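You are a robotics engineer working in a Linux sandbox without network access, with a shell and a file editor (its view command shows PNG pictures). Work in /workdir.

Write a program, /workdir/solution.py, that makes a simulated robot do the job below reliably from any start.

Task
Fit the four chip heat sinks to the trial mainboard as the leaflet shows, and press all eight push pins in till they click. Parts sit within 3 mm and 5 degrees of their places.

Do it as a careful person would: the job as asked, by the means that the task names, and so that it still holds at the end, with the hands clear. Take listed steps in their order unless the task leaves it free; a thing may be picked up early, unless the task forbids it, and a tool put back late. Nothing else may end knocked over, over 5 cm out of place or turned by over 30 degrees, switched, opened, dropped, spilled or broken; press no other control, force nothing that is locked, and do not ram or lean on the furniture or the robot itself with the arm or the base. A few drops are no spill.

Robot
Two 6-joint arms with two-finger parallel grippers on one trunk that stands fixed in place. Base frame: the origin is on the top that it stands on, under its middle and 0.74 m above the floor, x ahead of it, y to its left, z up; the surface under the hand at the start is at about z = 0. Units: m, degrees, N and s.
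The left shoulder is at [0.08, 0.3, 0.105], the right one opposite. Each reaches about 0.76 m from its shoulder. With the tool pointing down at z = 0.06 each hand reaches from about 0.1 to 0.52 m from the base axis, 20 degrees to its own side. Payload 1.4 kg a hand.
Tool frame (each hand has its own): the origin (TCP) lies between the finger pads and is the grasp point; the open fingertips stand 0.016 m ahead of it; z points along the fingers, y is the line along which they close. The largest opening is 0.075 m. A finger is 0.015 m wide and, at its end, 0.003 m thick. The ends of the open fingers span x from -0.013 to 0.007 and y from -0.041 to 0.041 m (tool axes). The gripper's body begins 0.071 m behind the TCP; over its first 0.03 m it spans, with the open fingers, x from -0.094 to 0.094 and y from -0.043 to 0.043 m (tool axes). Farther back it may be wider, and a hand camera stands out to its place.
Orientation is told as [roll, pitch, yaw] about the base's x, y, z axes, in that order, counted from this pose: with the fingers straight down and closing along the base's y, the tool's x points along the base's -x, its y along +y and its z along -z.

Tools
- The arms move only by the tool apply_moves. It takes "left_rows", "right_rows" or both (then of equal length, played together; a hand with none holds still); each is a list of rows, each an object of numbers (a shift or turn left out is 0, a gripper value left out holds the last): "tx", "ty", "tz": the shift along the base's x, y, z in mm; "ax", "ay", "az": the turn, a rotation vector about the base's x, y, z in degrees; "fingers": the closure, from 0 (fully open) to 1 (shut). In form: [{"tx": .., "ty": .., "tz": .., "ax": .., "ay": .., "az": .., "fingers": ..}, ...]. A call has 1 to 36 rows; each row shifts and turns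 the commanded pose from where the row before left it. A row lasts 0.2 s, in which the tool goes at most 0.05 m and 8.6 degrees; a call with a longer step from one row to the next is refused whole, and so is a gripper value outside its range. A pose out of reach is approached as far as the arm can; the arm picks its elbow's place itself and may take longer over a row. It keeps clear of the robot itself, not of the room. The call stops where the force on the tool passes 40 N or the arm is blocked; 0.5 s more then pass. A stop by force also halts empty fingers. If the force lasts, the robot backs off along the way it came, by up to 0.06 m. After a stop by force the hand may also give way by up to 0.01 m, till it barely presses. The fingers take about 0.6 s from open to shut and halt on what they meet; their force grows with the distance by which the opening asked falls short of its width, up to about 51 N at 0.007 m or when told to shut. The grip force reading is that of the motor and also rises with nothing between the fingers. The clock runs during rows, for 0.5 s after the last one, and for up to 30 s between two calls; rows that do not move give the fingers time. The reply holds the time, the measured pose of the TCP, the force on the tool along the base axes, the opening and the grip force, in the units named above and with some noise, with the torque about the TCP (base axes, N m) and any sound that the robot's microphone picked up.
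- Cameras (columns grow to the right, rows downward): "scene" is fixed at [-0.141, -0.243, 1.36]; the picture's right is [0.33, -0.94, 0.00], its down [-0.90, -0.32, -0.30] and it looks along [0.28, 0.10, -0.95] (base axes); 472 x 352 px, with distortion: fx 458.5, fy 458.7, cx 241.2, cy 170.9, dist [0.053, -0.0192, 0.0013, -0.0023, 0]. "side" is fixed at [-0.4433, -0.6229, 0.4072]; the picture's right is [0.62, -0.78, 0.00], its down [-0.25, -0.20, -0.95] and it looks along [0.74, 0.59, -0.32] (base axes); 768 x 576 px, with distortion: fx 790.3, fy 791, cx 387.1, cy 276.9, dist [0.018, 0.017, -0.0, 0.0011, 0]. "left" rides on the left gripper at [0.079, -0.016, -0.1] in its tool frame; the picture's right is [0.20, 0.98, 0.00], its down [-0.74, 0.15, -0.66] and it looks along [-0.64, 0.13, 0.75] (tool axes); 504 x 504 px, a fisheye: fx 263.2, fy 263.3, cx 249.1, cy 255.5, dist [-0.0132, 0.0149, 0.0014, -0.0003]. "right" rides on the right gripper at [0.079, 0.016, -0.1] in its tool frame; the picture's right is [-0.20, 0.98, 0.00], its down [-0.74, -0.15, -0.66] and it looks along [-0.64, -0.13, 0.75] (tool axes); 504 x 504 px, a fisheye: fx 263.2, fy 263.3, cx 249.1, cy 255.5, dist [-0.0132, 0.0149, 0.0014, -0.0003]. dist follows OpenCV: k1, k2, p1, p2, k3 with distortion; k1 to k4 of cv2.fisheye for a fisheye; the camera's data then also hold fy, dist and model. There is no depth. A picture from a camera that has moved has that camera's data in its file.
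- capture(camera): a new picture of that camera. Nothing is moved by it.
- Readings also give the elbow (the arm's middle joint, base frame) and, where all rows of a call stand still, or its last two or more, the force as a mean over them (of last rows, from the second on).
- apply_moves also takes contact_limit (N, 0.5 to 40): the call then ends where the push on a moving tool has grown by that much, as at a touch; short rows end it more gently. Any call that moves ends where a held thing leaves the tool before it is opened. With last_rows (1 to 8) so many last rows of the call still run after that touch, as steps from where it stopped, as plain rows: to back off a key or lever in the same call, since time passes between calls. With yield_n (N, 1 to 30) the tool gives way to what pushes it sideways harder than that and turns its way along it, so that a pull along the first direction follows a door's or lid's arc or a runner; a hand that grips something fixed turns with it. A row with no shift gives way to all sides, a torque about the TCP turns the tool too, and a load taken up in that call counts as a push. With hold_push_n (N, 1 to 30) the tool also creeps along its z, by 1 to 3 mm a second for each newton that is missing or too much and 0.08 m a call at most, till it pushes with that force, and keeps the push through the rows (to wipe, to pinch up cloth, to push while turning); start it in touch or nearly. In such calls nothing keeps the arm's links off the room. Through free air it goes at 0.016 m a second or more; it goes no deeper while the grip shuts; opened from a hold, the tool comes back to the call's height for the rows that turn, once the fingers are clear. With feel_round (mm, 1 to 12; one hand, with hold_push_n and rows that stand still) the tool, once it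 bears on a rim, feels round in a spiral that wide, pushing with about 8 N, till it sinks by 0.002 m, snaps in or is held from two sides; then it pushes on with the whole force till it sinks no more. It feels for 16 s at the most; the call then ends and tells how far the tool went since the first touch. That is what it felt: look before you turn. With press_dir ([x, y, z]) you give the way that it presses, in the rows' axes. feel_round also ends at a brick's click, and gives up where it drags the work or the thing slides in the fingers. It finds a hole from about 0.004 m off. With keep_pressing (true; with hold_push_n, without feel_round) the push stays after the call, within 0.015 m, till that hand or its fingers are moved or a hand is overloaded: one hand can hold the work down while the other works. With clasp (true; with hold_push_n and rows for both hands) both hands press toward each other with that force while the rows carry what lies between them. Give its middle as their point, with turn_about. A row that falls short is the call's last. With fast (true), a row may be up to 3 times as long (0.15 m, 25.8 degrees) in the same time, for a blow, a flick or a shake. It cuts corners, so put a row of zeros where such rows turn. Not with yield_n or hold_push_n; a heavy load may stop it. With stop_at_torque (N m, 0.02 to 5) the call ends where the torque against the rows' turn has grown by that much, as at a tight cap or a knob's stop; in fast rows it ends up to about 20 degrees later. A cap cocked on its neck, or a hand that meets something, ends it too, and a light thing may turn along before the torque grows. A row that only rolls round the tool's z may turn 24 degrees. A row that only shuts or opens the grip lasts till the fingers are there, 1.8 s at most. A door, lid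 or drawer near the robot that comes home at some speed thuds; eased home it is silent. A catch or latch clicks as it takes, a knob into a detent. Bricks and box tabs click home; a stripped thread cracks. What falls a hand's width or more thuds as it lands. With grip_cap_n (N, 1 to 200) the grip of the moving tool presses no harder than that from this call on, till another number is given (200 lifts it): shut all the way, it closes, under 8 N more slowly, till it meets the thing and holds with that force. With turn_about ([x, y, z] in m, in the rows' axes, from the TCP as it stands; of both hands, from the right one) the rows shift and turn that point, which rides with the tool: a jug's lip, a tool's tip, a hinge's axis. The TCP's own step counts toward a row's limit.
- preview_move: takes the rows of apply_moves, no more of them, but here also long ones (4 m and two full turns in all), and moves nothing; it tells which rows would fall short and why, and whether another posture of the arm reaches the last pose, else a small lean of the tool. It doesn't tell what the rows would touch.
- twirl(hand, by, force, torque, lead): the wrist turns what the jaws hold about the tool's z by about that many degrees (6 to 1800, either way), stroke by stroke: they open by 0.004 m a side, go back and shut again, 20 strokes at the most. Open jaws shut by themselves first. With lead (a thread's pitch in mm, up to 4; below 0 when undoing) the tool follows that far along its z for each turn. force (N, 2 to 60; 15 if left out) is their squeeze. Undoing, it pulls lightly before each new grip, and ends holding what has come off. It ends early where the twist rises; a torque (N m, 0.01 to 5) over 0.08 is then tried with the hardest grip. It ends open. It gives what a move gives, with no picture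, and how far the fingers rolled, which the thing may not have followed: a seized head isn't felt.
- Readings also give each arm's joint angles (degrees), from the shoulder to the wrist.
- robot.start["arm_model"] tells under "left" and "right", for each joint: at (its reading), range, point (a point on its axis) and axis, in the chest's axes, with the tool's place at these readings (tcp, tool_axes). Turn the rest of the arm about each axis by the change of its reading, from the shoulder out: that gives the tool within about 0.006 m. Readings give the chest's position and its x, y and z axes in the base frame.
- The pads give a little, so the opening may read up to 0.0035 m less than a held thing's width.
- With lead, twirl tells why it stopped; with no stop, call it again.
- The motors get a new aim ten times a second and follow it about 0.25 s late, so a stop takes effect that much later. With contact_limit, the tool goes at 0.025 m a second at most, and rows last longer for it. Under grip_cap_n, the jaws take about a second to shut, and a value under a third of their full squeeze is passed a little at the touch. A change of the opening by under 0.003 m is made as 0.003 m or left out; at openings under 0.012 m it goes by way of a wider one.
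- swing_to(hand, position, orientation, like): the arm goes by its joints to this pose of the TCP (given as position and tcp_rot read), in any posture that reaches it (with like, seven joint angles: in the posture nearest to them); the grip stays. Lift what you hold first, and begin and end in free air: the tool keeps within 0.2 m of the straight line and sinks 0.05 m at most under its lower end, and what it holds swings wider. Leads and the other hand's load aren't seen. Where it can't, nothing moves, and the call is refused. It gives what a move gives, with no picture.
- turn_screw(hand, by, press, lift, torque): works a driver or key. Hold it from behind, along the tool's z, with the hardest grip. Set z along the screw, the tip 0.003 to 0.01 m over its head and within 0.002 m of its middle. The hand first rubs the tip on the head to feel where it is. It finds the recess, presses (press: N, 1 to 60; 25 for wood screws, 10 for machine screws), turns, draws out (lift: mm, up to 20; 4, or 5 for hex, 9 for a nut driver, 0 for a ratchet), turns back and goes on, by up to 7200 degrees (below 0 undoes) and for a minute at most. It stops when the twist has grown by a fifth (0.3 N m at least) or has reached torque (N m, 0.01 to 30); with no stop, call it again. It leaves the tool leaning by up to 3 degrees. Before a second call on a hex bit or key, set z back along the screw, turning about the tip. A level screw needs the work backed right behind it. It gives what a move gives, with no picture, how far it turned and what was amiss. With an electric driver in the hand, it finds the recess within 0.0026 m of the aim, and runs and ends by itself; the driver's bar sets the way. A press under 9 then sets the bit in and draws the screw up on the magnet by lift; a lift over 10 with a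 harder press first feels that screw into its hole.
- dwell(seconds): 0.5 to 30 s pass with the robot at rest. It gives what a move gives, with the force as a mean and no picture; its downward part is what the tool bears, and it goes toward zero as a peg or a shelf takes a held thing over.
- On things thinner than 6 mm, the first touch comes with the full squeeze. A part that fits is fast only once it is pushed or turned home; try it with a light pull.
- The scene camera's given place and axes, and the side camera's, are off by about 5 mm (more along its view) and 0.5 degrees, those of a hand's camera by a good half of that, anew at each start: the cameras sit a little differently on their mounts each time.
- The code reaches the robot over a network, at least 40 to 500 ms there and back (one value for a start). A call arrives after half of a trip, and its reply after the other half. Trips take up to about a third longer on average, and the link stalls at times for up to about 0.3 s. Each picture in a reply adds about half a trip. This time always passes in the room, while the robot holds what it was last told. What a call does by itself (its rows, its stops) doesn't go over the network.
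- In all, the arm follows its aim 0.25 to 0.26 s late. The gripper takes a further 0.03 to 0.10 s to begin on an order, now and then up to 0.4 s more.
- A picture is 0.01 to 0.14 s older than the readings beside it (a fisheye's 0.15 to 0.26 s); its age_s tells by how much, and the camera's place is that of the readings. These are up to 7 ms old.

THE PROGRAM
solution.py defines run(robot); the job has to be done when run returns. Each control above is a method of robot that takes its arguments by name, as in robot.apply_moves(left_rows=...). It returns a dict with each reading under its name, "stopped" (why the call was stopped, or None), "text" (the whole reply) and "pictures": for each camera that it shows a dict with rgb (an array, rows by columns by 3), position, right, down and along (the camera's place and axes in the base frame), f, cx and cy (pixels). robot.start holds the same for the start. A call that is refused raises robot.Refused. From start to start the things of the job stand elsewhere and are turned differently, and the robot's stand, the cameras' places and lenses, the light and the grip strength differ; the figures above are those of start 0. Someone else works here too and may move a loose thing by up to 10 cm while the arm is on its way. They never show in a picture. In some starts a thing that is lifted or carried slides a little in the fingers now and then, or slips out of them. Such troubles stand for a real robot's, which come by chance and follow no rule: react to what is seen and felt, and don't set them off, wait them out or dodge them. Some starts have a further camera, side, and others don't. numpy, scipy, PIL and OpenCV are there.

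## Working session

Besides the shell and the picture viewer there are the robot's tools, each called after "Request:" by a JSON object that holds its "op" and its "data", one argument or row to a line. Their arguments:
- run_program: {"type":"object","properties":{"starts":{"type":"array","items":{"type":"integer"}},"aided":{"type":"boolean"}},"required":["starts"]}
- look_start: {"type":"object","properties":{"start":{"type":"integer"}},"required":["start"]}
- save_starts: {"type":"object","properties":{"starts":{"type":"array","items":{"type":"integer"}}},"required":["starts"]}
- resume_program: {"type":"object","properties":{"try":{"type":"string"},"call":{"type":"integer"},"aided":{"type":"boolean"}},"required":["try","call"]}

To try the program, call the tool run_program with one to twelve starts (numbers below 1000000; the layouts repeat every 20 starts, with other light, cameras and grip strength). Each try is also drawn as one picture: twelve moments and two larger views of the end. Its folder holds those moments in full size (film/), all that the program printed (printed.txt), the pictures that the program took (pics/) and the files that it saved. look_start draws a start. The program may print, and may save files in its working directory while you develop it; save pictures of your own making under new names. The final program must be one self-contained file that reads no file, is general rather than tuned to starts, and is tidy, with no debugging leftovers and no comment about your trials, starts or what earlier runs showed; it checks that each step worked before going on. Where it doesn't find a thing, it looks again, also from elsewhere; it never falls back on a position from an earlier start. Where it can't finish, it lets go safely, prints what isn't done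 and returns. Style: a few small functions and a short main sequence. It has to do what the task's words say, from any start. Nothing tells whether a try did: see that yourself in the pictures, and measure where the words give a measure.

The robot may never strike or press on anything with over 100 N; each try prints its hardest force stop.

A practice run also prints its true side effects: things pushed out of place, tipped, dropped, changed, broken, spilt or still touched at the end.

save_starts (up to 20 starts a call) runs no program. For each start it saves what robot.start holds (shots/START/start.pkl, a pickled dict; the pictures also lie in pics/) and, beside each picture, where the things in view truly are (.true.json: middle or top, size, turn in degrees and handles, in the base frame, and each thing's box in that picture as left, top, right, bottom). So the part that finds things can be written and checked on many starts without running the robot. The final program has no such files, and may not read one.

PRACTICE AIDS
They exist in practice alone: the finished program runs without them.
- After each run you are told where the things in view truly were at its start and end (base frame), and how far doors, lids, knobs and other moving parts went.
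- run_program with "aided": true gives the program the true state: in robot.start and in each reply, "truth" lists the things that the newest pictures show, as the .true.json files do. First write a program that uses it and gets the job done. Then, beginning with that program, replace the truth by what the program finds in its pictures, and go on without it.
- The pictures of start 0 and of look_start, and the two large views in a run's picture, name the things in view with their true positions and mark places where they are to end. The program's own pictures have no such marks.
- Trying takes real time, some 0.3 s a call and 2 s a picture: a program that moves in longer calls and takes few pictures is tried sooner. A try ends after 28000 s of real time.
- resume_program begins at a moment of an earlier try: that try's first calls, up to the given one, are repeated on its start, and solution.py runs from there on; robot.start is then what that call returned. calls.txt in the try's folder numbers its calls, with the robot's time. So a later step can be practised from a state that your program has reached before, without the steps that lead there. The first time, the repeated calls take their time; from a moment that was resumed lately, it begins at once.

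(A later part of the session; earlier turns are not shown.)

```bash
cd /workdir && wc -l src/*.py && cat src/a_geometry.py src/b_pictures.py src/c_shapes.py
```

```text
   95 src/a_geometry.py
  138 src/b_pictures.py
  180 src/c_shapes.py
  227 src/d_arm.py
  214 src/e_bench.py
  116 src/f_calibrate.py
  134 src/g_find.py
  292 src/h_handle.py
  141 src/i_pins.py
   70 src/j_main.py
 1607 total
"""Fits four chip heat sinks to a trial mainboard and presses in their eight push pins.

Poses are 4 x 4 matrices in the base frame; most functions also take stacks of them.
"""
from collections import namedtuple

import cv2
import numpy as np
from scipy import ndimage
from scipy.spatial.transform import Rotation

MM, DEG = 0.001, np.pi / 180
X, Y, Z = np.eye(3)
DOWN = np.diag([-1.0, 1.0, -1.0, 1.0])
SKEW = np.cross(np.eye(3), np.eye(3)[:, None]).reshape(3, 9)


def LOG(*a):
    print(*[round(float(x), 3) if isinstance(x, (float, np.floating)) else x for x in a], file=open("log.txt", "a"))


class Trouble(Exception):
    """A step did not work out."""


# ---------------------------------------------------------------- geometry

def shift(vector):
    m = np.tile(np.eye(4), np.shape(vector)[:-1] + (1, 1))
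    m[..., :3, 3] = vector
    return m


def spin(vector):
    """The turn by a rotation vector."""
    vector = np.asarray(vector, float)
    angle = norm(vector)[..., None, None] + 1e-12
    k = (vector @ SKEW).reshape(vector.shape + (3,)) / angle
    m = shift(0 * vector)
    m[..., :3, :3] += np.sin(angle) * k + (1 - np.cos(angle)) * k @ k
    return m


def twist(x):
    return shift(x[..., :3]) @ spin(x[..., 3:6])


def frame(position, axes):
    m = shift(position)
    m[:3, :3] = Rotation.from_matrix(np.transpose(axes)).as_matrix()
    return m


def flat(x, y, yaw, z=0.0):
    return shift([x, y, z]) @ spin(yaw * Z)


def carry(m, points):
    return np.asarray(points) @ np.swapaxes(m[..., :3, :3], -1, -2) + m[..., None, :3, 3]


def between(a, b):
    """Shift and rotation vector that lead from pose a to pose b."""
    turn = b[..., :3, :3] @ np.swapaxes(a[..., :3, :3], -1, -2)
    vector = Rotation.from_matrix(turn.reshape(-1, 3, 3)).as_rotvec().reshape(turn.shape[:-1])
    return np.concatenate([b[..., :3, 3] - a[..., :3, 3], vector], -1)


def nudged(place, x):
    """The pose shifted, and turned about its own origin, by x along the base's axes."""
    return shift(place[..., :3, 3]) @ twist(x) @ shift(-place[..., :3, 3]) @ place


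def norm(v):
    return np.linalg.norm(v, axis=-1)


def unit(v):
    return v / (norm(v)[..., None] + 1e-12)


def inv(m):
    return np.linalg.inv(m)


def grid(*values):
    """All combinations of the values, one a row."""
    return np.stack(np.meshgrid(*values, indexing="ij"), -1).reshape(-1, len(values))


def linearise(f, x):
    y = f(x)
    return y, np.array([(f(x + 1e-5 * e) - y) / 1e-5 for e in np.eye(len(x))]).T


# ---------------------------------------------------------------- pictures

MAT = np.array([0.62, 0.84, 1.0])  # the colour of the table's mat in white light


def is_mat(rgb, least=1.27):
    r, g, b = np.moveaxis(rgb, -1, 0)
    return (b > least * r) & (g > 1.08 * r) & (b > 1.05 * g) & (b < 1.6 * g) & (b > 55)


def balanced(rgb, casts):
    """The picture without its camera's colour cast; casts gathers what the mat tells of it."""
    mat = rgb[is_mat(rgb, 1.17)]
    if mat.size > 0.1 * rgb.size:
        casts.append(np.percentile(mat / mat[:, 2:], 12, axis=0) / MAT)
    return rgb / np.median(casts or [1], axis=0).astype(np.float32)


class View:
    """A picture with its lens and the pose of its camera."""

    def __init__(self, picture, casts, place=None):
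        self.lens = picture
        self.rgb = balanced(cv2.GaussianBlur(picture["rgb"].astype(np.float32), (0, 0), 0.6), casts)
        self.place = camera_pose(picture) if place is None else place
        rows, columns = self.rgb.shape[:2]
        self.open = np.zeros((rows, columns), np.uint8)
        self.open[4:-4, 4:-4] = 1
        if picture["model"] == "fisheye":
            self.open &= cv2.circle(0 * self.open, (columns // 2, rows // 2), int(0.545 * columns), 1, -1)

    def project(self, points):
        x, y, z = np.moveaxis((points - self.place[:3, 3]) @ self.place[:3, :3], -1, 0)
        lens, k = self.lens, self.lens["dist"]
        if lens["model"] == "fisheye":
            r = np.hypot(x, y) + 1e-12
            t = np.arctan2(r, z)
            s = t * np.polyval([k[3], k[2], k[1], k[0], 1], np.minimum(t * t, 2)) / r
            u, v = x * s, y * s
        else:
            x, y = x / z, y / z
            r = x * x + y * y
            s = np.polyval([k[4], k[1], k[0], 1], np.minimum(r, 2))
            u = x * s + 2 * k[2] * x * y + k[3] * (r + 2 * x * x)
            v = y * s + 2 * k[3] * x * y + k[2] * (r + 2 * y * y)
        return np.stack([lens["f"] * u + lens["cx"], lens["fy"] * v + lens["cy"]], -1)

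    def sample(self, uv, image=None):
        image = self.rgb if image is None else image
        return cv2.remap(image, uv.astype(np.float32), None, cv2.INTER_LINEAR)

    def shows(self, uv):
        u, v = np.moveaxis(np.clip(uv, 0, np.array(self.open.shape[::-1]) - 1).astype(int), -1, 0)
        return self.open[v, u] > 0

    def hide(self, points):
        """Leaves out the part of the picture that a convex body covers."""
        cv2.fillConvexPoly(self.open, cv2.convexHull(self.project(points).round().astype(np.int32)), 0)


def camera_pose(picture):
    return frame(picture["position"], [picture["right"], picture["down"], picture["along"]])


def edge(a, b, outward, colour, n):
    """n rows of point, tangent, outward direction and the step in colour from outside to inside."""
    a, b = np.array(a, float), np.array(b, float)
    points = a + (np.arange(n)[:, None] + 0.5) / n * (b - a)
    return np.c_[points, np.tile(np.r_[unit(b - a), outward, colour], (n, 1))]


def rectangle(centre, size, colour, n, part=0.9):
    half = np.r_[size, 0] / 2
    return np.vstack([edge(centre + half * (s * o - part * t), centre + half * (s * o + part * t), s * o, colour, n)
                      for o, t in ((X, Y), (Y, X)) for s in (-1, 1)])


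def circle(centre, radius, colour, n=8):
    angle = np.arange(n) * 2 * np.pi / n
    out = np.c_[np.cos(angle), np.sin(angle), 0 * angle]
    return np.c_[centre + radius * out, np.cross(Z, out), out, np.tile(colour, (n, 1))]


def find_edges(view, edges, place, reach):
    """Searches across each expected edge; gives the pixels found, the normals and which are real."""
    points = carry(place, edges[:, :3])
    uv = view.project(points)
    along, out = (view.project(points + 1e-4 * edges[:, k:k + 3] @ place[:3, :3].T) - uv for k in (3, 6))
    along = unit(along)
    normal = along[:, ::-1] * [1, -1]
    normal *= np.sign((normal * out).sum(1))[:, None]
    steps = np.arange(-reach - 1, reach + 1.1, 0.5)
    line = uv[:, None] + steps[:, None] * normal[:, None]
    colours = sum(view.sample(line + k * along[:, None]) for k in (-1, 0, 1)) / 3
    profile = (colours * edges[:, None, 9:12]).sum(2)
    fall = (profile[:, :-2] - profile[:, 2:]) / (colours.mean((1, 2))[:, None] + 20)
    fall *= view.shows(line[:, 1:-1])
    k = (fall * (1 - 0.5 * (steps[1:-1] / reach) ** 2))[:, 1:-1].argmax(1) + 1
    a, b, c = (fall[np.arange(len(k)), k + d] for d in (-1, 0, 1))
    offset = steps[k + 1] + 0.5 * np.clip(0.5 * (a - c) / np.minimum(a - 2 * b + c, -1e-6), -1, 1)
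    return uv + offset[:, None] * normal, normal, b > 0.03


def fit(views, edges, place, spread, reaches):
    """Finds the x for which a shape at place(x) lies on the edges in the views.

    edges(view, pose) gives the shape's edges, spread how far x may lie from zero, reaches the
    pixels searched in each round. Gives x, the share of the edges that were found, and x's covariance.
    """
    x, prior = np.zeros(len(spread)), np.diag(np.array(spread, float) ** -2)
    for reach in reaches:
        seen, expected = [], 0
        for view in views:
            rows = edges(view, place(x))
            uv, normal, real = find_edges(view, rows, place(x), reach)
            shown = view.shows(view.project(carry(place(x), rows[:, :3])))
            seen.append((view, rows[real & shown, :3], uv[real & shown], normal[real & shown]))
            expected += max(shown.sum(), len(rows) / 3)

        def misses(x):
            m = place(x)
            return np.concatenate([((v.project(carry(m, p)) - uv) * n).sum(1) for v, p, uv, n in seen])

        for scale in (0.6, 0.3, 0.15):
            r, j = linearise(misses, x)
            weighted = j.T / (1 + (r / (scale * reach + 0.1)) ** 2) / 0.5 ** 2
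            x = x - np.linalg.solve(weighted @ j + prior, weighted @ r + prior @ x)
    return x, (np.abs(misses(x)) < 0.8).sum() / expected, inv(weighted @ j + prior)


def fit_camera(views, edges, place, spread, reaches):
    """Fits a shape that stands still in the views; gives its pose in the camera, the share found and the covariance."""
    camera = views[0].place
    local = inv(camera) @ place
    x, share, covariance = fit(views, edges, lambda x: camera @ twist(x) @ local, np.repeat(spread, 3), reaches)
    return twist(x) @ local, share, covariance


# ---------------------------------------------------------------- shapes

CARRIER_TOP, BOARD_TOP, CHIP_TOP = 7.1 * MM, 10.6 * MM, 13.2 * MM
BOARD_SIZE, CARRIER_SIZE = np.array([0.17, 0.24]), np.array([0.2, 0.27])
SINKS = {  # in the leaflet's order: seat on the board, one of the two holes, body
    "black": np.array([[40, 58, 0], [-9, 38, 0], [50, 50, 26]]) * MM,
    "gold": np.array([[42, -60, 0], [4, 33, 0], [40, 40, 18]]) * MM,
    "blue": np.array([[-42, 64, 0], [-2, 31, 0], [36, 36, 24]]) * MM,
    "silver": np.array([[-40, -54, 0], [0, 42, 0], [34, 58, 16]]) * MM,
}
EAR = np.array([12, 19, 2.5]) * MM
TINTS = {"pin": [1.3, -0.35, -0.35], "black": [0, -0.5, -0.5], "gold": [0.7, 0, -0.7], "blue": [-0.6, -0.6, 0.4], "silver": [1, 0, -0.6]}
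HEAD, POINT = 4.5 * MM, 27.5 * MM  # a pin's ends, from the middle of its head
TIP = 15.5 * MM
FINGER = np.array([  # cross-sections: z, least x, thickness
    [15.5, -8, 2.8], [8, -15.5, 4.1], [0, -23, 5.5], [-12, -34, 7.6], [-30, -53, 15], [-52, -90, 24], [-60, -94, 24]]) * MM
FINGER_FACE = 6 * MM
PINCH = np.array([-2, 0, 11.3]) * MM  # where the fingertips hold a pin's head


def box(foot, size):
    return foot + grid([-0.5, 0.5], [-0.5, 0.5], [0, 1]) * size


def all_over(parts):
    """The corners of convex bodies and the points halfway between them."""
    return np.unique(np.vstack([(part[:, None] + part).reshape(-1, 3) / 2 for part in parts]).round(4), axis=0)


def board_parts():
    parts = [box(0, [*CARRIER_SIZE, CARRIER_TOP]), box(0, [*BOARD_SIZE, BOARD_TOP]),
             box([-0.0774, 0.05, 0], [0.01, 0.051, 0.02]), box([0.078, 0, 0], [0.01, 0.021, 0.022])]
    for foot, hole, body in SINKS.values():
        parts += [box(foot, [*body[:2] - 6 * MM, CHIP_TOP])] + [box(foot + s * hole, [0.01, 0.01, CHIP_TOP]) for s in (1, -1)]
        for way in grid([-1, 1], [-1, 1], [0]):
            for wall in (np.array([4, 11, 22]) * MM, np.array([11, 4, 22]) * MM):
                parts.append(box(foot + way * (body / 2 + 4.5 * MM - wall / 2), wall))
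    return parts


def board_edges(view, place):
    rows = [rectangle(Z * BOARD_TOP, BOARD_SIZE, [-0.7, 1, -0.3], 24),
            rectangle(Z * CARRIER_TOP, CARRIER_SIZE + 0.3 * MM, [0.8, 0, -0.6], 12)]
    for seat, hole, body in SINKS.values():
        seat = seat + CHIP_TOP * Z
        rows.append(rectangle(seat, body[:2] - 13.5 * MM, [0.33, 0.33, 0.33], 4, 0.8))
        rows += [circle(seat + s * hole, 2 * MM, [-0.5, -0.5, 0]) for s in (1, -1)]
    return np.vstack(rows)


def finger_edges(view, place):
    corners = np.array([[6, 0, 15.2], [6, 2.8, 15.2], [6, 7.55, -12], [6, 23.35, -50]]) * MM + Y * view.gap / 2
    rows = []
    for side in (1, -1):
        a, b, c, d = corners * [1, side, 1]
        rows += [edge(0.7 * a + 0.3 * b, 0.3 * a + 0.7 * b, Z, [-0.33] * 3, 3),
                 edge(b, c, side * Y, [-0.33] * 3, 14)[1:-1], edge(c, d, side * Y, [-0.33] * 3, 14)[1:-1]]
    return np.vstack(rows)


def hand_parts(gap):
    """The gripper as convex bodies, each given by its corners in the tool frame."""
    parts = []
    for side in (1, -1):
        cuts = [grid([x, FINGER_FACE], side * (gap / 2 + np.array([0, thick])), [z]) for z, x, thick in FINGER]
        parts += [np.vstack(pair) for pair in zip(cuts, cuts[1:])]
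    return parts + [grid([-0.094, 0.008], [-0.046, 0.046], [-0.06, -0.1]),
                    grid([-0.076, -0.012], [-0.032, 0.032], [-0.1, -0.22])]


def eye_of(view, place):
    return inv(place)[:3] @ view.place[:, 3]


class Sink:
    """A heat sink. Its frame lies in the middle of its underside, with y along the ears."""
    fitted, sure, play = False, 0.25, np.r_[4 * MM, 4 * MM, 2 * MM, np.radians([0.3, 0.3, 8])]

    def __init__(self, kind, place=None):
        self.kind, self.place = kind, place
        seat, hole, self.body = SINKS[kind]
        self.seat = shift(seat + CHIP_TOP * Z)
        self.holes, self.widths = [hole, -hole], self.body[:2]
        self.blocks = [(0 * Z, self.body)] + [(s * (hole - 3.5 * MM * Y), EAR) for s in (1, -1)]
        self.parts = [box(*block) for block in self.blocks]

    def edges(self, view, place):
        eye, rows = eye_of(view, place), []
        for foot, size in self.blocks:
            outline = rectangle(foot, size[:2], TINTS[self.kind], 6, 0.8)
            outline[:, 2] = size[2] * (((eye - outline[:, :3]) * outline[:, 6:9]).sum(1) < 0)
            rows.append(outline[(size is self.body) | (np.abs(outline[:, 1]) > self.body[1] / 2 + MM)])
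        for corner in grid([-0.5, 0.5], [-0.5, 0.5], [0]) * self.body:
            away = np.sign(corner) * ((eye - corner) * corner < 0)
            if norm(away) == 1:
                rows.append(edge(corner, corner + self.body * Z, away, TINTS[self.kind], 6))
        rows = np.vstack(rows + [circle(hole + EAR * Z, 2 * MM, [-0.4] * 3) for hole in self.holes])
        rays = rows[:, None, :3] + unit(eye - rows[:, :3])[:, None] * np.arange(2, 40, 2)[:, None] * MM
        return rows[~(np.abs(rays - self.body * Z / 2) < self.body / 2).all(-1).any(-1)]

    def marks(self):
        """Pairs of points, one on the part and one beside it, in groups that all have to show."""
        rims = [rectangle(foot + size * Z, size[:2], Z, 3, 0.8) for foot, size in self.blocks]
        ears = np.vstack(rims[1:])
        return [(rim[:, :3] - width * rim[:, 6:9], rim[:, :3] + width * rim[:, 6:9])
                for rim, width in ((rims[0], 5 * MM), (ears[np.abs(ears[:, 1]) > self.body[1] / 2 + MM], 3 * MM))]

    def guesses(self, spot):
        tried = grid(*[np.arange(-12, 13, 4) * MM] * 2, [0], [0], [0], np.arange(0, 180, 7.5) * DEG)
        return shift(spot) @ twist(tried)

    def grasps(self):
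        """Tool poses in the part's own frame, with the opening for each and a mark for its hold."""
        yaw, tilt, aside, spare = grid(np.radians([0, 90, 180, 270]), np.radians([-38, -30, -20, -10, 0, 10, 20, 30, 38]),
                                       [0, -8, 8], [7, 14]).T
        height = 5 + 4 * np.abs(tilt) + 3 * (tilt < -35 * DEG)
        tips = spin(np.outer(yaw, Z)) @ shift(np.c_[aside, 0 * yaw, height] * MM) @ spin(np.outer(-tilt, Y))
        over_ears = np.abs(np.cos(yaw)) > 0.5
        marks = -np.abs(tilt) - 0.3 * over_ears - 0.8 * (spare < 9) - 0.6 * (aside != 0)
        return tips @ DOWN @ shift(-TIP * Z), self.body[1 * over_ears] + spare * MM, marks

    def lying(self):
        """The pose in which the held part is laid on the table, but for its place and heading."""
        return np.eye(4)

    def rest(self, place):
        """The pose in which the part is taken from a place: upright, and not under the table."""
        x, y, z = place[:3, 3]
        return flat(x, y, np.arctan2(place[1, 0], place[0, 0]), z * (z > 4 * MM))


class Pin:
    """A push pin. Its frame lies in the middle of its head, with z toward its point."""
    kind, fitted, sure, play, widths = "pin", False, 0.55, np.r_[[3 * MM] * 3, [10 * DEG] * 3], np.array([10 * MM])
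    parts = [box(z * MM * Z, np.array(size) * MM) for z, size in ((-4.5, [9, 9, 9]), (4.5, [7, 7, 12]), (16.5, [3, 3, 11]))]

    def __init__(self, place=None):
        self.place = place

    def edges(self, view, place, white=TINTS["pin"]):
        eye = eye_of(view, place)
        side = unit(np.cross(Z, eye))
        rows = [edge(MM * (a * Z + s * ra * side), MM * (b * Z + s * rb * side), s * side, white, n)
                for s in (1, -1) for a, ra, b, rb, n in ((-4, 5, 4, 5, 5), (18, 1.6, 24.5, 1.6, 5), (24.5, 1.6, 27, 0.7, 1))]
        rim = circle(-HEAD * Z, 5 * MM, white, 24)
        rim = rim[rim[:, 6:9] @ unit(eye * [1, 1, 0]) * np.sign(eye[2]) > 0.4]
        rim[:, 6:9] -= Z
        return np.vstack(rows + [rim, edge(0.027 * Z - 0.3 * MM * side, 0.027 * Z + 0.3 * MM * side, Z, white, 2)])

    def held_edges(self, view, place):
        """In the fingers' shade the pin is not bright, but it is still less blue than the table."""
        return self.edges(view, place, [0.9, 0, -0.9])[[*range(5, 11), *range(16, 22), *range(-11, 0)]]

    def marks(self):
        head = np.array([[1, 0, 0.5], [1, 0, -0.5], [-1, 0, 0.5], [-1, 0, -0.5], [0, 0, -1.1], [0, 0, 1.1]]) * MM
        shaft = grid([-1, 1], [0], [8, 12, 15.5, 19, 22, 25]) * MM
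        return [(2.5 * head, 7.5 * head), (shaft * [0, 0, 1], shaft * [5.5, 0, 1])]

    def guesses(self, spot):
        tried = grid(*[[-1.5 * MM, 1.5 * MM]] * 2, [4 * MM, 8 * MM], [0], [0], np.arange(0, 360, 7.5) * DEG)
        return (shift(spot) @ twist(tried)[:, None] @ spin(np.radians([[80], [97], [115]]) * X)).reshape(-1, 4, 4)

    def grasps(self):
        """Tool poses in the part's own frame, with the opening for each and a mark for its hold."""
        angle, roll, depth, gap = grid(np.radians([-115, -100, -85, -70, -55, 45, 55, 70, 85, 100, 115]),
                                       np.radians([-36, -24, -12, 0, 12, 24, 36]), [0, 1.2, 2.4], [15, 20]).T
        poses = spin(np.outer(roll + np.pi * (angle < 0), Z)) @ spin(np.outer(-angle, Y)) @ shift(np.outer(depth, -MM * Z) - PINCH)
        return poses, gap * MM, -np.abs(roll) - 0.7 * np.abs(np.abs(angle) - 80 * DEG) - 0.4 * depth - 0.6 * (gap < 18)

    def lying(self):
        """The pose in which the held part is laid on the table, but for its place and heading."""
        x, y, z = self.held[2, :3]
        pitch = min(85 * DEG, np.arccos(z) + 35 * DEG)
        return shift(max(5.2 * MM, 0.03 * np.cos(pitch)) * Z) @ spin((np.pi - pitch) * Y) @ spin(-np.arctan2(y, x) * Z)

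    def rest(self, place):
        """The pose in which the part is taken from a place: with its x upward, and not under the table."""
        axis = place[:3, 2]
        side = unit(np.cross(axis, Z))
        return frame(np.maximum(place[:3, 3], [-1, -1, 5.2 * MM]), [np.cross(side, axis), side, axis])
```

```bash
cd /workdir && cat src/d_arm.py src/e_bench.py
```

```text
# ---------------------------------------------------------------- arms

JOINTS = [0, 1, 3, 4, 5, 6]
BACKLASH = np.array([0.15, 0.03, 0.02, 0.02, 0.08, 0.05]) * DEG
SAG = np.array([0, 0.045, 0.16, 0.16, 0.4, 0]) * DEG
LEAD = np.array([[-0.2, -0.85, -0.6, -0.25, -0.4, -0.35], [0.2, 0.25, 0.5, 0.5, 0.3, 0.3]]) * DEG
SCATTER = np.array([0.1, 0.16, 0.2, 0.16, 0.14, 0.15]) * DEG
GIVE = 1 / np.array([80, 80, 80, 10, 10, 10]) + SAG  # of the joints, per newton metre
JOINT_SETS = grid(*[[0, 1]] * 6)
STILL = [{"tx": 0.0}]


def row_of(step):
    return dict(zip(("tx", "ty", "tz", "ax", "ay", "az"), (step / np.repeat([MM, DEG], 3)).tolist()))


class Arm:
    """One arm. Its q are the true angles of the links, which differ from those of the motors."""

    def __init__(self, robot, hand):
        model, chest = robot.start["arm_model"][hand], np.array(robot.start["chest position"])
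        self.robot, self.hand = robot, hand
        self.side = 1 if hand == "left" else -1
        self.zero = np.radians(model["at"])[JOINTS]
        self.limits = np.radians(model["range"])[JOINTS].T
        self.pivots = np.array(model["point"])[JOINTS] + chest
        self.axes = unit(np.array(model["axis"])[JOINTS])
        self.zero_tool = frame(model["tcp"] + chest, model["tool_axes"])
        self.load, self.clicks, self.aim_known, self.casts = None, 0, True, []
        self.errors = np.zeros(24)  # six each: joint offsets, joint sag, camera mount, base
        self.lead, self.slack, self.motors = LEAD.copy(), np.zeros(6), self.zero
        self.read(robot.start)
        self.aim = self.told
        self.given_mount = inv(self.told) @ camera_pose(robot.start["pictures"][hand])

    def chain(self, q):
        """The tool's pose, its Jacobian and the places of the joints."""
        m, pivots, axes = self.base, [], []
        turns = shift(self.pivots) @ spin((q - self.zero)[..., None] * self.axes) @ shift(-self.pivots)
        for k in range(6):
            m = m @ turns[..., k, :, :]
            pivots.append(m[..., :3, :3] @ self.pivots[k] + m[..., :3, 3])
            axes.append(m[..., :3, :3] @ self.axes[k])
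        m, pivots, axes = m @ self.zero_tool, np.stack(pivots, -2), np.stack(axes, -2)
        jacobian = np.concatenate([np.cross(axes, m[..., None, :3, 3] - pivots), axes], -1)
        return m, np.swapaxes(jacobian, -1, -2), pivots

    def solve(self, goal, near=None):
        """Joint angles for tool poses; NaN where there are none."""
        q = np.zeros(goal.shape[:-2] + (6,)) + (self.zero if near is None else near)
        if near is None:
            out = goal[..., :3, 3] - self.pivots[0]
            q[..., 0] = self.axes[0, 2] * np.arctan2(out[..., 1], out[..., 0])
        for _ in range(18):
            tool, j, _ = self.chain(q)
            miss, jt = between(tool, goal), np.swapaxes(j, -1, -2)
            if norm(miss).max() < 1e-6:
                break
            step = np.linalg.solve(jt @ j + 1e-5 * np.eye(6), jt @ miss[..., None])[..., 0]
            q += step / np.maximum(1, np.abs(step).max(-1, keepdims=True) / 0.5)
        return np.where(norm(miss)[..., None] < 1e-4, q, np.nan)

    def bend(self, q):
        """By how much the links stand off their motors: fixed offsets and the sag under their weight."""
        tool, j, p = self.chain(q)
        centres = np.stack([(p[..., 1, :] + p[..., 2, :]) / 2, (p[..., 2, :] + p[..., 3, :]) / 2, p[..., 4, :],
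                            (tool @ [-0.044, 0, -0.09, 1])[..., :3]], -2)
        weights = 9.81 * np.array([1, 1, 0.45, 0.9]) * (np.arange(6)[:, None] <= [1, 2, 3, 5])
        levers = weights @ centres - weights.sum(1)[:, None] * p
        torque = j[..., 4, :] * levers[..., 0] - j[..., 3, :] * levers[..., 1]
        return self.errors[:6] + (SAG + self.errors[6:12]) * torque

    def margin(self, q):
        """How far the motors stay from the ends of their ranges."""
        motors = q - self.errors[:6]
        return np.nan_to_num(np.minimum(motors - self.limits[0], self.limits[1] - motors).min(-1), nan=-1)

    @property
    def q(self):
        return self.motors - self.slack + self.bend(self.motors)

    @property
    def tool(self):
        return self.chain(self.q)[0]

    @property
    def mount(self):
        return self.given_mount @ twist(self.errors[12:18])

    @property
    def base(self):
        return shift(self.pivots[0]) @ twist(self.errors[18:]) @ shift(-self.pivots[0])

    def body(self, gap):
        """Points all over the gripper and its camera, in the tool frame."""
        return all_over(hand_parts(gap) + [self.mount[:3, 3] + grid(*[[-0.016, 0.016]] * 3)])

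    def laden(self):
        """The same for the gripper as it stands, with what it holds."""
        held = all_over(carry(self.load.held, self.load.parts)) if self.load else np.zeros((0, 3))
        return np.vstack([self.body(self.gap), held])

    def read(self, reply):
        turn = Rotation.from_euler("xyz", reply[self.hand + "_tcp_rot"], degrees=True)
        self.told = shift(reply[self.hand + "_position"]) @ spin(turn.as_rotvec()) @ DOWN
        rounded = np.radians(reply[self.hand + "_joint angles"])[JOINTS]
        motors = self.solve(self.base @ self.told, rounded)
        motors = motors if np.abs(motors - rounded).max() < DEG else rounded
        self.slack = np.clip(self.slack + motors - self.motors, -BACKLASH, BACKLASH)
        self.motors, self.gap, self.reply = motors, reply[self.hand + "_finger_gap"], reply

    def play(self, rows, **options):
        for k in range(0, len(rows), 36):
            self.read(self.robot.apply_moves(**{self.hand + "_rows": rows[k:k + 36]}, **options))
            self.clicks += "snap" in self.reply["text"] or "click" in self.reply["text"].partition("heard:")[2]
            if self.reply["stopped"] or "out of reach" in self.reply["text"]:
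                self.aim, self.aim_known = self.told, False
                return False
        return True

    def aims_for(self, path, lead):
        """The motors' angles along a path, and the poses to command for them, beginning with the present one."""
        aims = path - self.bend(path - self.errors[:6]) + lead
        return aims, np.concatenate([[self.aim], inv(self.base) @ self.chain(np.clip(aims, *self.limits))[0]])

    def may_reach(self, above, goal):
        """Asks whether the robot, which keeps clear of itself, would go from that posture down to the pose."""
        q = self.solve(shift(4 * MM * unit(self.pivots[0] * [1, 1, -1] - goal[:3, 3])) @ goal, above)
        if np.isnan(q).any():
            return False
        poses = self.aims_for(np.vstack([np.linspace(self.q, above, 12)[1:], q]), self.lead.mean(0))[1]
        reply = self.robot.preview_move(**{self.hand + "_rows": list(map(row_of, between(poses[:-1], poses[1:])))})
        return "12" not in reply.get(self.hand + " hand would fall short", "").partition("(")[0]

    def follow(self, path, rest=2, **options):
        """Moves through joint angles, aiming ahead of each joint by what its friction will hold back."""
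        path = np.vstack([self.q, path])
        moves = np.diff(path, axis=0)
        ways = np.sign(moves) * (np.abs(moves) > 1e-6) * (np.ptp(path, axis=0) > 0.03 * DEG)
        lead = np.where(ways == 0, self.lead.mean(0) + self.slack,
                        np.where(ways > 0, self.lead[1] + BACKLASH, self.lead[0] - BACKLASH))
        aims, poses = self.aims_for(path[1:], lead)
        rows = []
        for step in between(poses[:-1], poses[1:]):
            n = int(max(norm(step[:3]) / (48 * MM), norm(step[3:]) / (8.4 * DEG))) + 1
            rows += [row_of(step / n)] * n
        self.aim = poses[-1]
        before, done = self.motors, self.play(rows + STILL * rest, **options)
        for k in np.flatnonzero((self.aim_known and not options) & (ways[-1] * (self.motors - before) > 0.25 * DEG)):
            way = int(ways[-1, k] > 0)
            self.lead[way, k] += 0.2 * np.clip(aims[-1, k] - self.motors[k] - self.lead[way, k], -0.4 * DEG, 0.4 * DEG)
        self.lead = np.clip(self.lead, LEAD - 0.4 * DEG, LEAD + 0.4 * DEG)
        return done

    def find_aim(self, q):
        """After a stop, what a free move falls short of q shows where the robot's own aim lies."""
        if not self.aim_known:
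            self.aim, self.aim_known = nudged(self.aim, between(self.chain(q)[0], self.tool)), True
            self.follow([q])

    def glide(self, goal, pace=8 * MM, **options):
        """Moves the tool along a straight line."""
        step = between(self.tool, goal)
        n = int(max(norm(step[:3]) / pace, norm(step[3:]) / (3 * DEG))) + 1
        path = self.solve(nudged(self.tool, np.linspace(step / n, step, n)), self.q)
        if self.margin(path).min() < -0.5 * DEG or not (self.follow(path, **options) or options):
            raise Trouble(f"the {self.hand} arm cannot go straight there")

    def rise(self, height):
        """Lifts the tool straight up to a height, or as far as the joints allow."""
        lift = height - self.tool[2, 3]
        path = self.solve(shift(np.outer(np.linspace(0, lift, int(abs(lift) / (8 * MM)) + 2)[1:], Z)) @ self.tool, self.q)
        path = path[np.cumprod(self.margin(path) > -0.5 * DEG) > 0]
        if lift > 0 and len(path):
            self.follow(path)

    def jacobian(self, q, point):
        tool, j, _ = self.chain(q)
        return np.vstack([j[:3] + np.cross(j[3:].T, tool[:3, :3] @ point).T, j[3:]])

    def settle(self, goal, point=TIP * Z, within=0.45 * MM, tries=8):
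        """Brings a point of the tool exactly over its place, moving as few joints as will do."""
        owed, weights = np.zeros(6), np.array([1, 1, 0.3, 0.025, 0.025, 0.025])
        for _ in range(tries):
            miss = between(self.tool @ shift(point), goal @ shift(point)) * weights
            if norm(miss[:3]) < within and norm(miss[3:]) < 1.5 * within:
                return True
            j = weights[:, None] * self.jacobian(self.q, point) * JOINT_SETS[:, None]
            steps = np.linalg.pinv(j) @ miss
            cost = norm((j @ steps[..., None])[..., 0] - miss) ** 2 + 0.5 * ((j * SCATTER) ** 2).sum((1, 2))
            step = steps[1 + cost[1:].argmin()]
            aim = self.q + step + 0.5 * owed * (owed * step > 1e-9)
            if not self.follow([aim]):
                raise Trouble(f"the {self.hand} arm was stopped while lining up")
            owed = np.clip(aim - self.q, -0.5 * DEG, 0.5 * DEG)
        return False

    def press(self, goal, point, force):
        """Aims each soft joint so far beyond the pose that a point of the tool presses straight down."""
        q = self.solve(goal, self.q)
        if np.isnan(q).any():
            raise Trouble(f"the {self.hand} arm cannot press there")
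        self.follow([q - force * GIVE * self.jacobian(q, point)[2]], contact_limit=25)

    def off(self, goal, point=TIP * Z):
        """Where a point of the tool stands, counted from its place at the goal."""
        return carry(self.tool, [point])[0] - carry(goal, [point])[0]

    def holds(self):
        return bool(self.load) and (np.abs(self.gap + 1.5 * MM - self.load.widths) < 3 * MM).any()

    def grip(self, gap, force=200):
        self.play([{"fingers": float(np.clip(1 - gap / 0.075, 0, 1))}] + STILL, grip_cap_n=force)

    def look(self):
        view = View(self.robot.capture(camera=self.hand)["pictures"][self.hand], self.casts, self.tool @ self.mount)
        view.gap, view.arm, view.motors, view.slack = self.gap, self, self.motors, self.slack
        return view


def hide_fingers(view):
    tool = view.place @ inv(view.arm.mount)
    for part in hand_parts(view.gap):
        view.hide(carry(tool, part + 0.7 * MM * np.sign(part - part.mean(0))))
    return view


# ---------------------------------------------------------------- the bench

CELL, CORNER, CELLS = MM, np.array([-0.1, -0.8]), (880, 1600)
GROUND = np.c_[CORNER + CELL * grid(*map(np.arange, CELLS)), np.zeros(np.prod(CELLS))].reshape(CELLS + (3,))
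WIDTHS = np.array([1, 2, 4, 10]) * MM
SHELF = np.array([0.5, 0.41])  # x and z of its lower front edge, at their least
PLATE, POLE = np.array([0.078, 0.204, 0.005]), 0.05  # under each arm; the radius of the pole between the arms
RANDOM = np.random.default_rng(0)
PARKED = np.array([-75, 0, 88, 75, 90, 0]) * DEG


def cell(points):
    return np.clip(np.rint((points[..., :2] - CORNER) / CELL).astype(int), 0, np.array(CELLS) - 1)


def at(chart, points):
    return chart[tuple(np.moveaxis(cell(points), -1, 0))]


def disc(radius):
    return cv2.getStructuringElement(cv2.MORPH_ELLIPSE, (2 * round(radius / CELL) + 1,) * 2)


def depth_in(mask):
    return cv2.distanceTransform(mask.astype(np.uint8), cv2.DIST_L2, 5) * CELL


def grown(mask, radius):
    return depth_in(~mask) <= radius


def opened(mask, radius):
    return grown(depth_in(mask) > radius, radius)


def blurred(chart, cells):
    return cv2.GaussianBlur(chart.astype(np.float32), (0, 0), cells)


def paint(bodies):
    """The chart of the heights of convex bodies."""
    chart = np.zeros(CELLS, np.float32)
    for body in sorted(bodies, key=lambda body: body[:, 2].max()):
        cv2.fillConvexPoly(chart, cv2.convexHull(cell(body)[:, ::-1].astype(np.int32)), float(body[:, 2].max()))
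    return chart


def from_above(view, height):
    """The colour of every cell at some height, and its distance from the camera (9 where it is hidden)."""
    coarse = np.s_[2::5, 2::5]
    points = GROUND[coarse] + np.broadcast_to(height, CELLS)[coarse][..., None] * Z
    uv, distance = (cv2.resize(chart.astype(np.float32), CELLS[::-1])
                    for chart in (view.project(points), norm(points - view.place[:3, 3])))
    return view.sample(uv) + 1, np.where(view.sample(uv, view.open), distance, 9)


def is_green(rgb):
    r, g, b = np.moveaxis(rgb, -1, 0)
    return (g > 1.25 * r) & (g > 1.12 * b)


def is_brown(rgb):
    r, g, b = np.moveaxis(rgb, -1, 0)
    return (r > 1.1 * g) & (g > 1.15 * b)


class Bench:
    """The robot's arms and what it knows of the table."""

    def __init__(self, robot):
        self.robot = robot
        self.arms = [Arm(robot, hand) for hand in ("left", "right")]
        self.board, self.last_place, self.things, self.sightings, self.failed = None, None, [], [], []
        self.bare, self.brown = np.zeros(CELLS, bool), np.zeros(CELLS, int)
        self.relief = np.clip(2.7 * (GROUND[..., 0] - 0.45), 0.095, 0.3)

    def overview(self):
        view = View(self.robot.capture(camera="scene")["pictures"]["scene"], [])
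        self.note_ground(view, 8 * MM)
        return view

    def note_ground(self, view, doubt=2 * MM):
        rgb, distance = from_above(view, 0)
        self.bare |= depth_in(is_mat(rgb) & (distance < 2 * view.place[2, 3])) > doubt
        rgb, distance = from_above(view, 0.09)
        self.brown += np.where(is_brown(rgb), 1, -1) * (distance < 2)

    def draw_relief(self):
        """Heights of what stands about: low things, cartons, and the leaflet that leans back from its foot."""
        board = paint(carry(self.board, board_parts()))
        self.bare |= grown(paint(self.bodies()) > 0, 0.007)
        labels = ndimage.label(self.bare | grown(board > 0, 0.012))[0]
        taken = opened(labels != np.bincount(labels[self.bare]).argmax(), 0.004)
        large = ndimage.binary_dilation(opened(taken, 0.05), iterations=32, mask=taken)
        depth = np.arange(CELLS[0])[:, None]
        behind = depth - np.maximum.accumulate(depth * ~(large & (GROUND[..., 0] > self.board[0, 3])))
        self.relief = np.clip(2.8 * CELL * behind, 0.03, 0.3) * taken + board
        cartons = grown(opened(self.brown > 0, 0.04), 0.045)
        self.relief[large & (cartons | (GROUND[..., 0] < self.board[0, 3] + 0.04))] = 0.095
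        for arm in self.arms:
            self.relief[paint([box(arm.pivots[0], 1.15 * PLATE)]) > 0] = 0
        self.relief = np.maximum(self.relief, paint([box(arm.pivots[0] * [1, 1, 0], PLATE) for arm in self.arms]))

    def missing(self):
        kinds = [thing.kind for thing in self.things]
        return [kind for kind in TINTS if kinds.count(kind) < (8 if kind == "pin" else 1)]

    def loose(self, kind):
        return [thing for thing in self.things if thing.kind == kind and not thing.fitted]

    def bodies(self, but=None):
        return [part for thing in self.things if thing is not but for part in carry(thing.place, thing.parts)]

    def heights(self, arm, but=None, widths=WIDTHS, other_q=PARKED):
        """Charts of how high the arm has to stay, one for each width of room at its sides."""
        chart = np.maximum(paint(self.bodies(but)), self.relief, dtype=np.float32)
        tool, _, pivots = self.other(arm).chain(other_q)
        links = cell(np.vstack([pivots, carry(tool, [-0.094 * X, 0.09 * X])]))[:, ::-1].astype(np.int32)
        cv2.polylines(chart, [links], False, 0.5, round(0.13 / CELL))
        cv2.circle(chart, cell(0 * X)[::-1].tolist(), round(POLE / CELL), 1.0, -1)
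        return {width: cv2.dilate(chart, disc(width)) for width in widths}

    def other(self, arm):
        return self.arms[arm is self.arms[0]]

    def travel(self, arm, goal):
        """Goes through free air to the joint angles, bending the way till it has room enough."""
        charts = {width: np.maximum(chart, 0.026) for width, chart in self.heights(arm, None, WIDTHS[-1:], self.other(arm).q).items()}
        body = arm.laden()
        ends = np.array([arm.q, goal])
        end_rooms, end_places = headroom(arm, ends, body, charts)[0], arm.chain(ends)[0][:, :3, 3]
        for attempt in range(300):
            if attempt % 60 == 0:
                ways = np.linspace(arm.q, goal, 5) + bends(8) * np.linspace(0, attempt / 60, 8)[:, None, None]
            routes = np.concatenate([np.linspace(ways[:, k], ways[:, k + 1], 12, axis=1) for k in range(4)], 1)
            gone = norm(arm.chain(routes)[0][..., None, :3, 3] - end_places)
            lack = np.minimum(0.025, (end_rooms + 0.15 * gone).min(-1)) - headroom(arm, routes, body, charts)[0]
            best = (np.maximum(0, lack).mean(1) + MM * norm(np.diff(ways, axis=1)).sum(1)).argmin()
            stops = ways[best]
            if lack[best].max() < (4 + 3 * (attempt // 60)) * MM:
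                break
            ways = np.vstack([stops[None], stops + bends(8)])
        else:
            raise Trouble(f"the {arm.hand} arm finds no free way")
        route = np.vstack([np.linspace(a, b, int(norm(b - a) / (7 * DEG)) + 2)[1:] for a, b in zip(stops, stops[1:])])
        if not arm.follow(np.vstack([route[:-1], 0.3 * route[-2] + 0.7 * goal, goal])):
            raise Trouble(f"the {arm.hand} arm was stopped on its way")
        arm.find_aim(goal)

    def park(self, arm, turned=1.0):
        goal = PARKED * [turned, 1, 1, 1, 1, 1]
        if np.abs(arm.q - goal).max() > 3 * DEG:
            self.travel(arm, goal)

    def postures(self, arm):
        """Many free postures with the hand low over the table."""
        low, high = np.radians([[-120, -25, 25, 10, 55, -110], [120, 65, 125, 84, 125, 110]])
        q = RANDOM.uniform(low, high, (20000, 6))
        tool = arm.chain(q)[0]
        q = q[(tool[:, 2, 3] > 0.06) & (tool[:, 2, 3] < 0.2) & (tool[:, 2, 2] < -0.7) & (tool[:, 0, 3] > 0.05)]
        return q[headroom(arm, q, arm.laden(), self.heights(arm, None, WIDTHS[-1:]))[0] > 0.025]

    def free_room(self):
        """A chart of how far the table is bare round each cell."""
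        return depth_in(self.bare & (np.maximum(self.relief, paint(self.bodies())) == 0))

    def viewpoints(self, arm, points):
        """Free postures, and for each the camera's distance from those of the points that it sees well."""
        q = self.postures(arm)
        cameras = arm.chain(q)[0] @ arm.mount
        rays = carry(inv(cameras), points)
        seen = (unit(rays) @ [0, -0.42, 0.91] > 0.82) & (unit(rays)[..., 1] < -0.12)
        steep = unit(cameras[:, None, :3, 3] - points)[..., 2] > 0.6
        return q, np.where(seen & steep, norm(rays), 9.0)


def distance_to(points, a, b):
    """How near the points come to the line from a to b."""
    points, line = points - a[..., None, :], (b - a)[..., None, :]
    along = np.clip((points * line).sum(-1) / (line * line).sum(-1), 0, 1)
    return norm(points - along[..., None] * line).min(-1)


def own_room(arm, points, pivots):
    """How near the points come to the middle of the arm's foot or of its upper arm."""
    foot = arm.pivots[0] * [1, 1, 0.5]
    return np.minimum(distance_to(points, foot - 0.07 * Y, foot + 0.07 * Y), distance_to(points, pivots[..., 1, :], pivots[..., 2, :]))


def headroom(arm, q, body, charts):
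    """For each of the charts, how far the points of the body, carried by the tool, stay above everything."""
    tool, _, pivots = arm.chain(np.nan_to_num(q))
    points = np.concatenate([carry(tool, body), pivots[..., 4:5, :] + grid(*[[-0.03, 0.03]] * 3)], -2)
    cells, spare = tuple(np.moveaxis(cell(points), -1, 0)), np.r_[np.maximum(0, 0.3 * (TIP - body[:, 2])), np.ones(8)]
    rooms = [(points[..., 2] - chart[cells] - np.minimum(spare, width)).min(-1) for width, chart in charts.items()]
    rooms = np.minimum(rooms, (own_room(arm, points[..., :-8:2, :], pivots) - 0.008) / 2)
    limits = np.minimum((SHELF - pivots[..., 3:5, ::2]).max(-1).min(-1) - 0.05, arm.margin(q) - DEG)
    return np.where(limits > 0, rooms, np.minimum(rooms, 0) + limits - 0.03)


def bends(count):
    """Random changes to the three inner stops of a way."""
    where = RANDOM.uniform(-0.5, 1, (count, 5, 1)).clip(0) * np.array([0, 1, 1, 1, 0])[:, None]
    return where * RANDOM.uniform(0.2, 1, (count, 1, 1)) * np.radians(RANDOM.normal([0, -8, 0, 0, 0, 0], [12, 20, 25, 20, 12, 15], (count, 1, 6)))


def in_turn(start, postures):
    """The postures, each followed by the nearest one left."""
    postures = list(postures)
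    while postures:
        start = postures.pop(np.argmin([np.abs(q - start).max() for q in postures]))
        yield start
```

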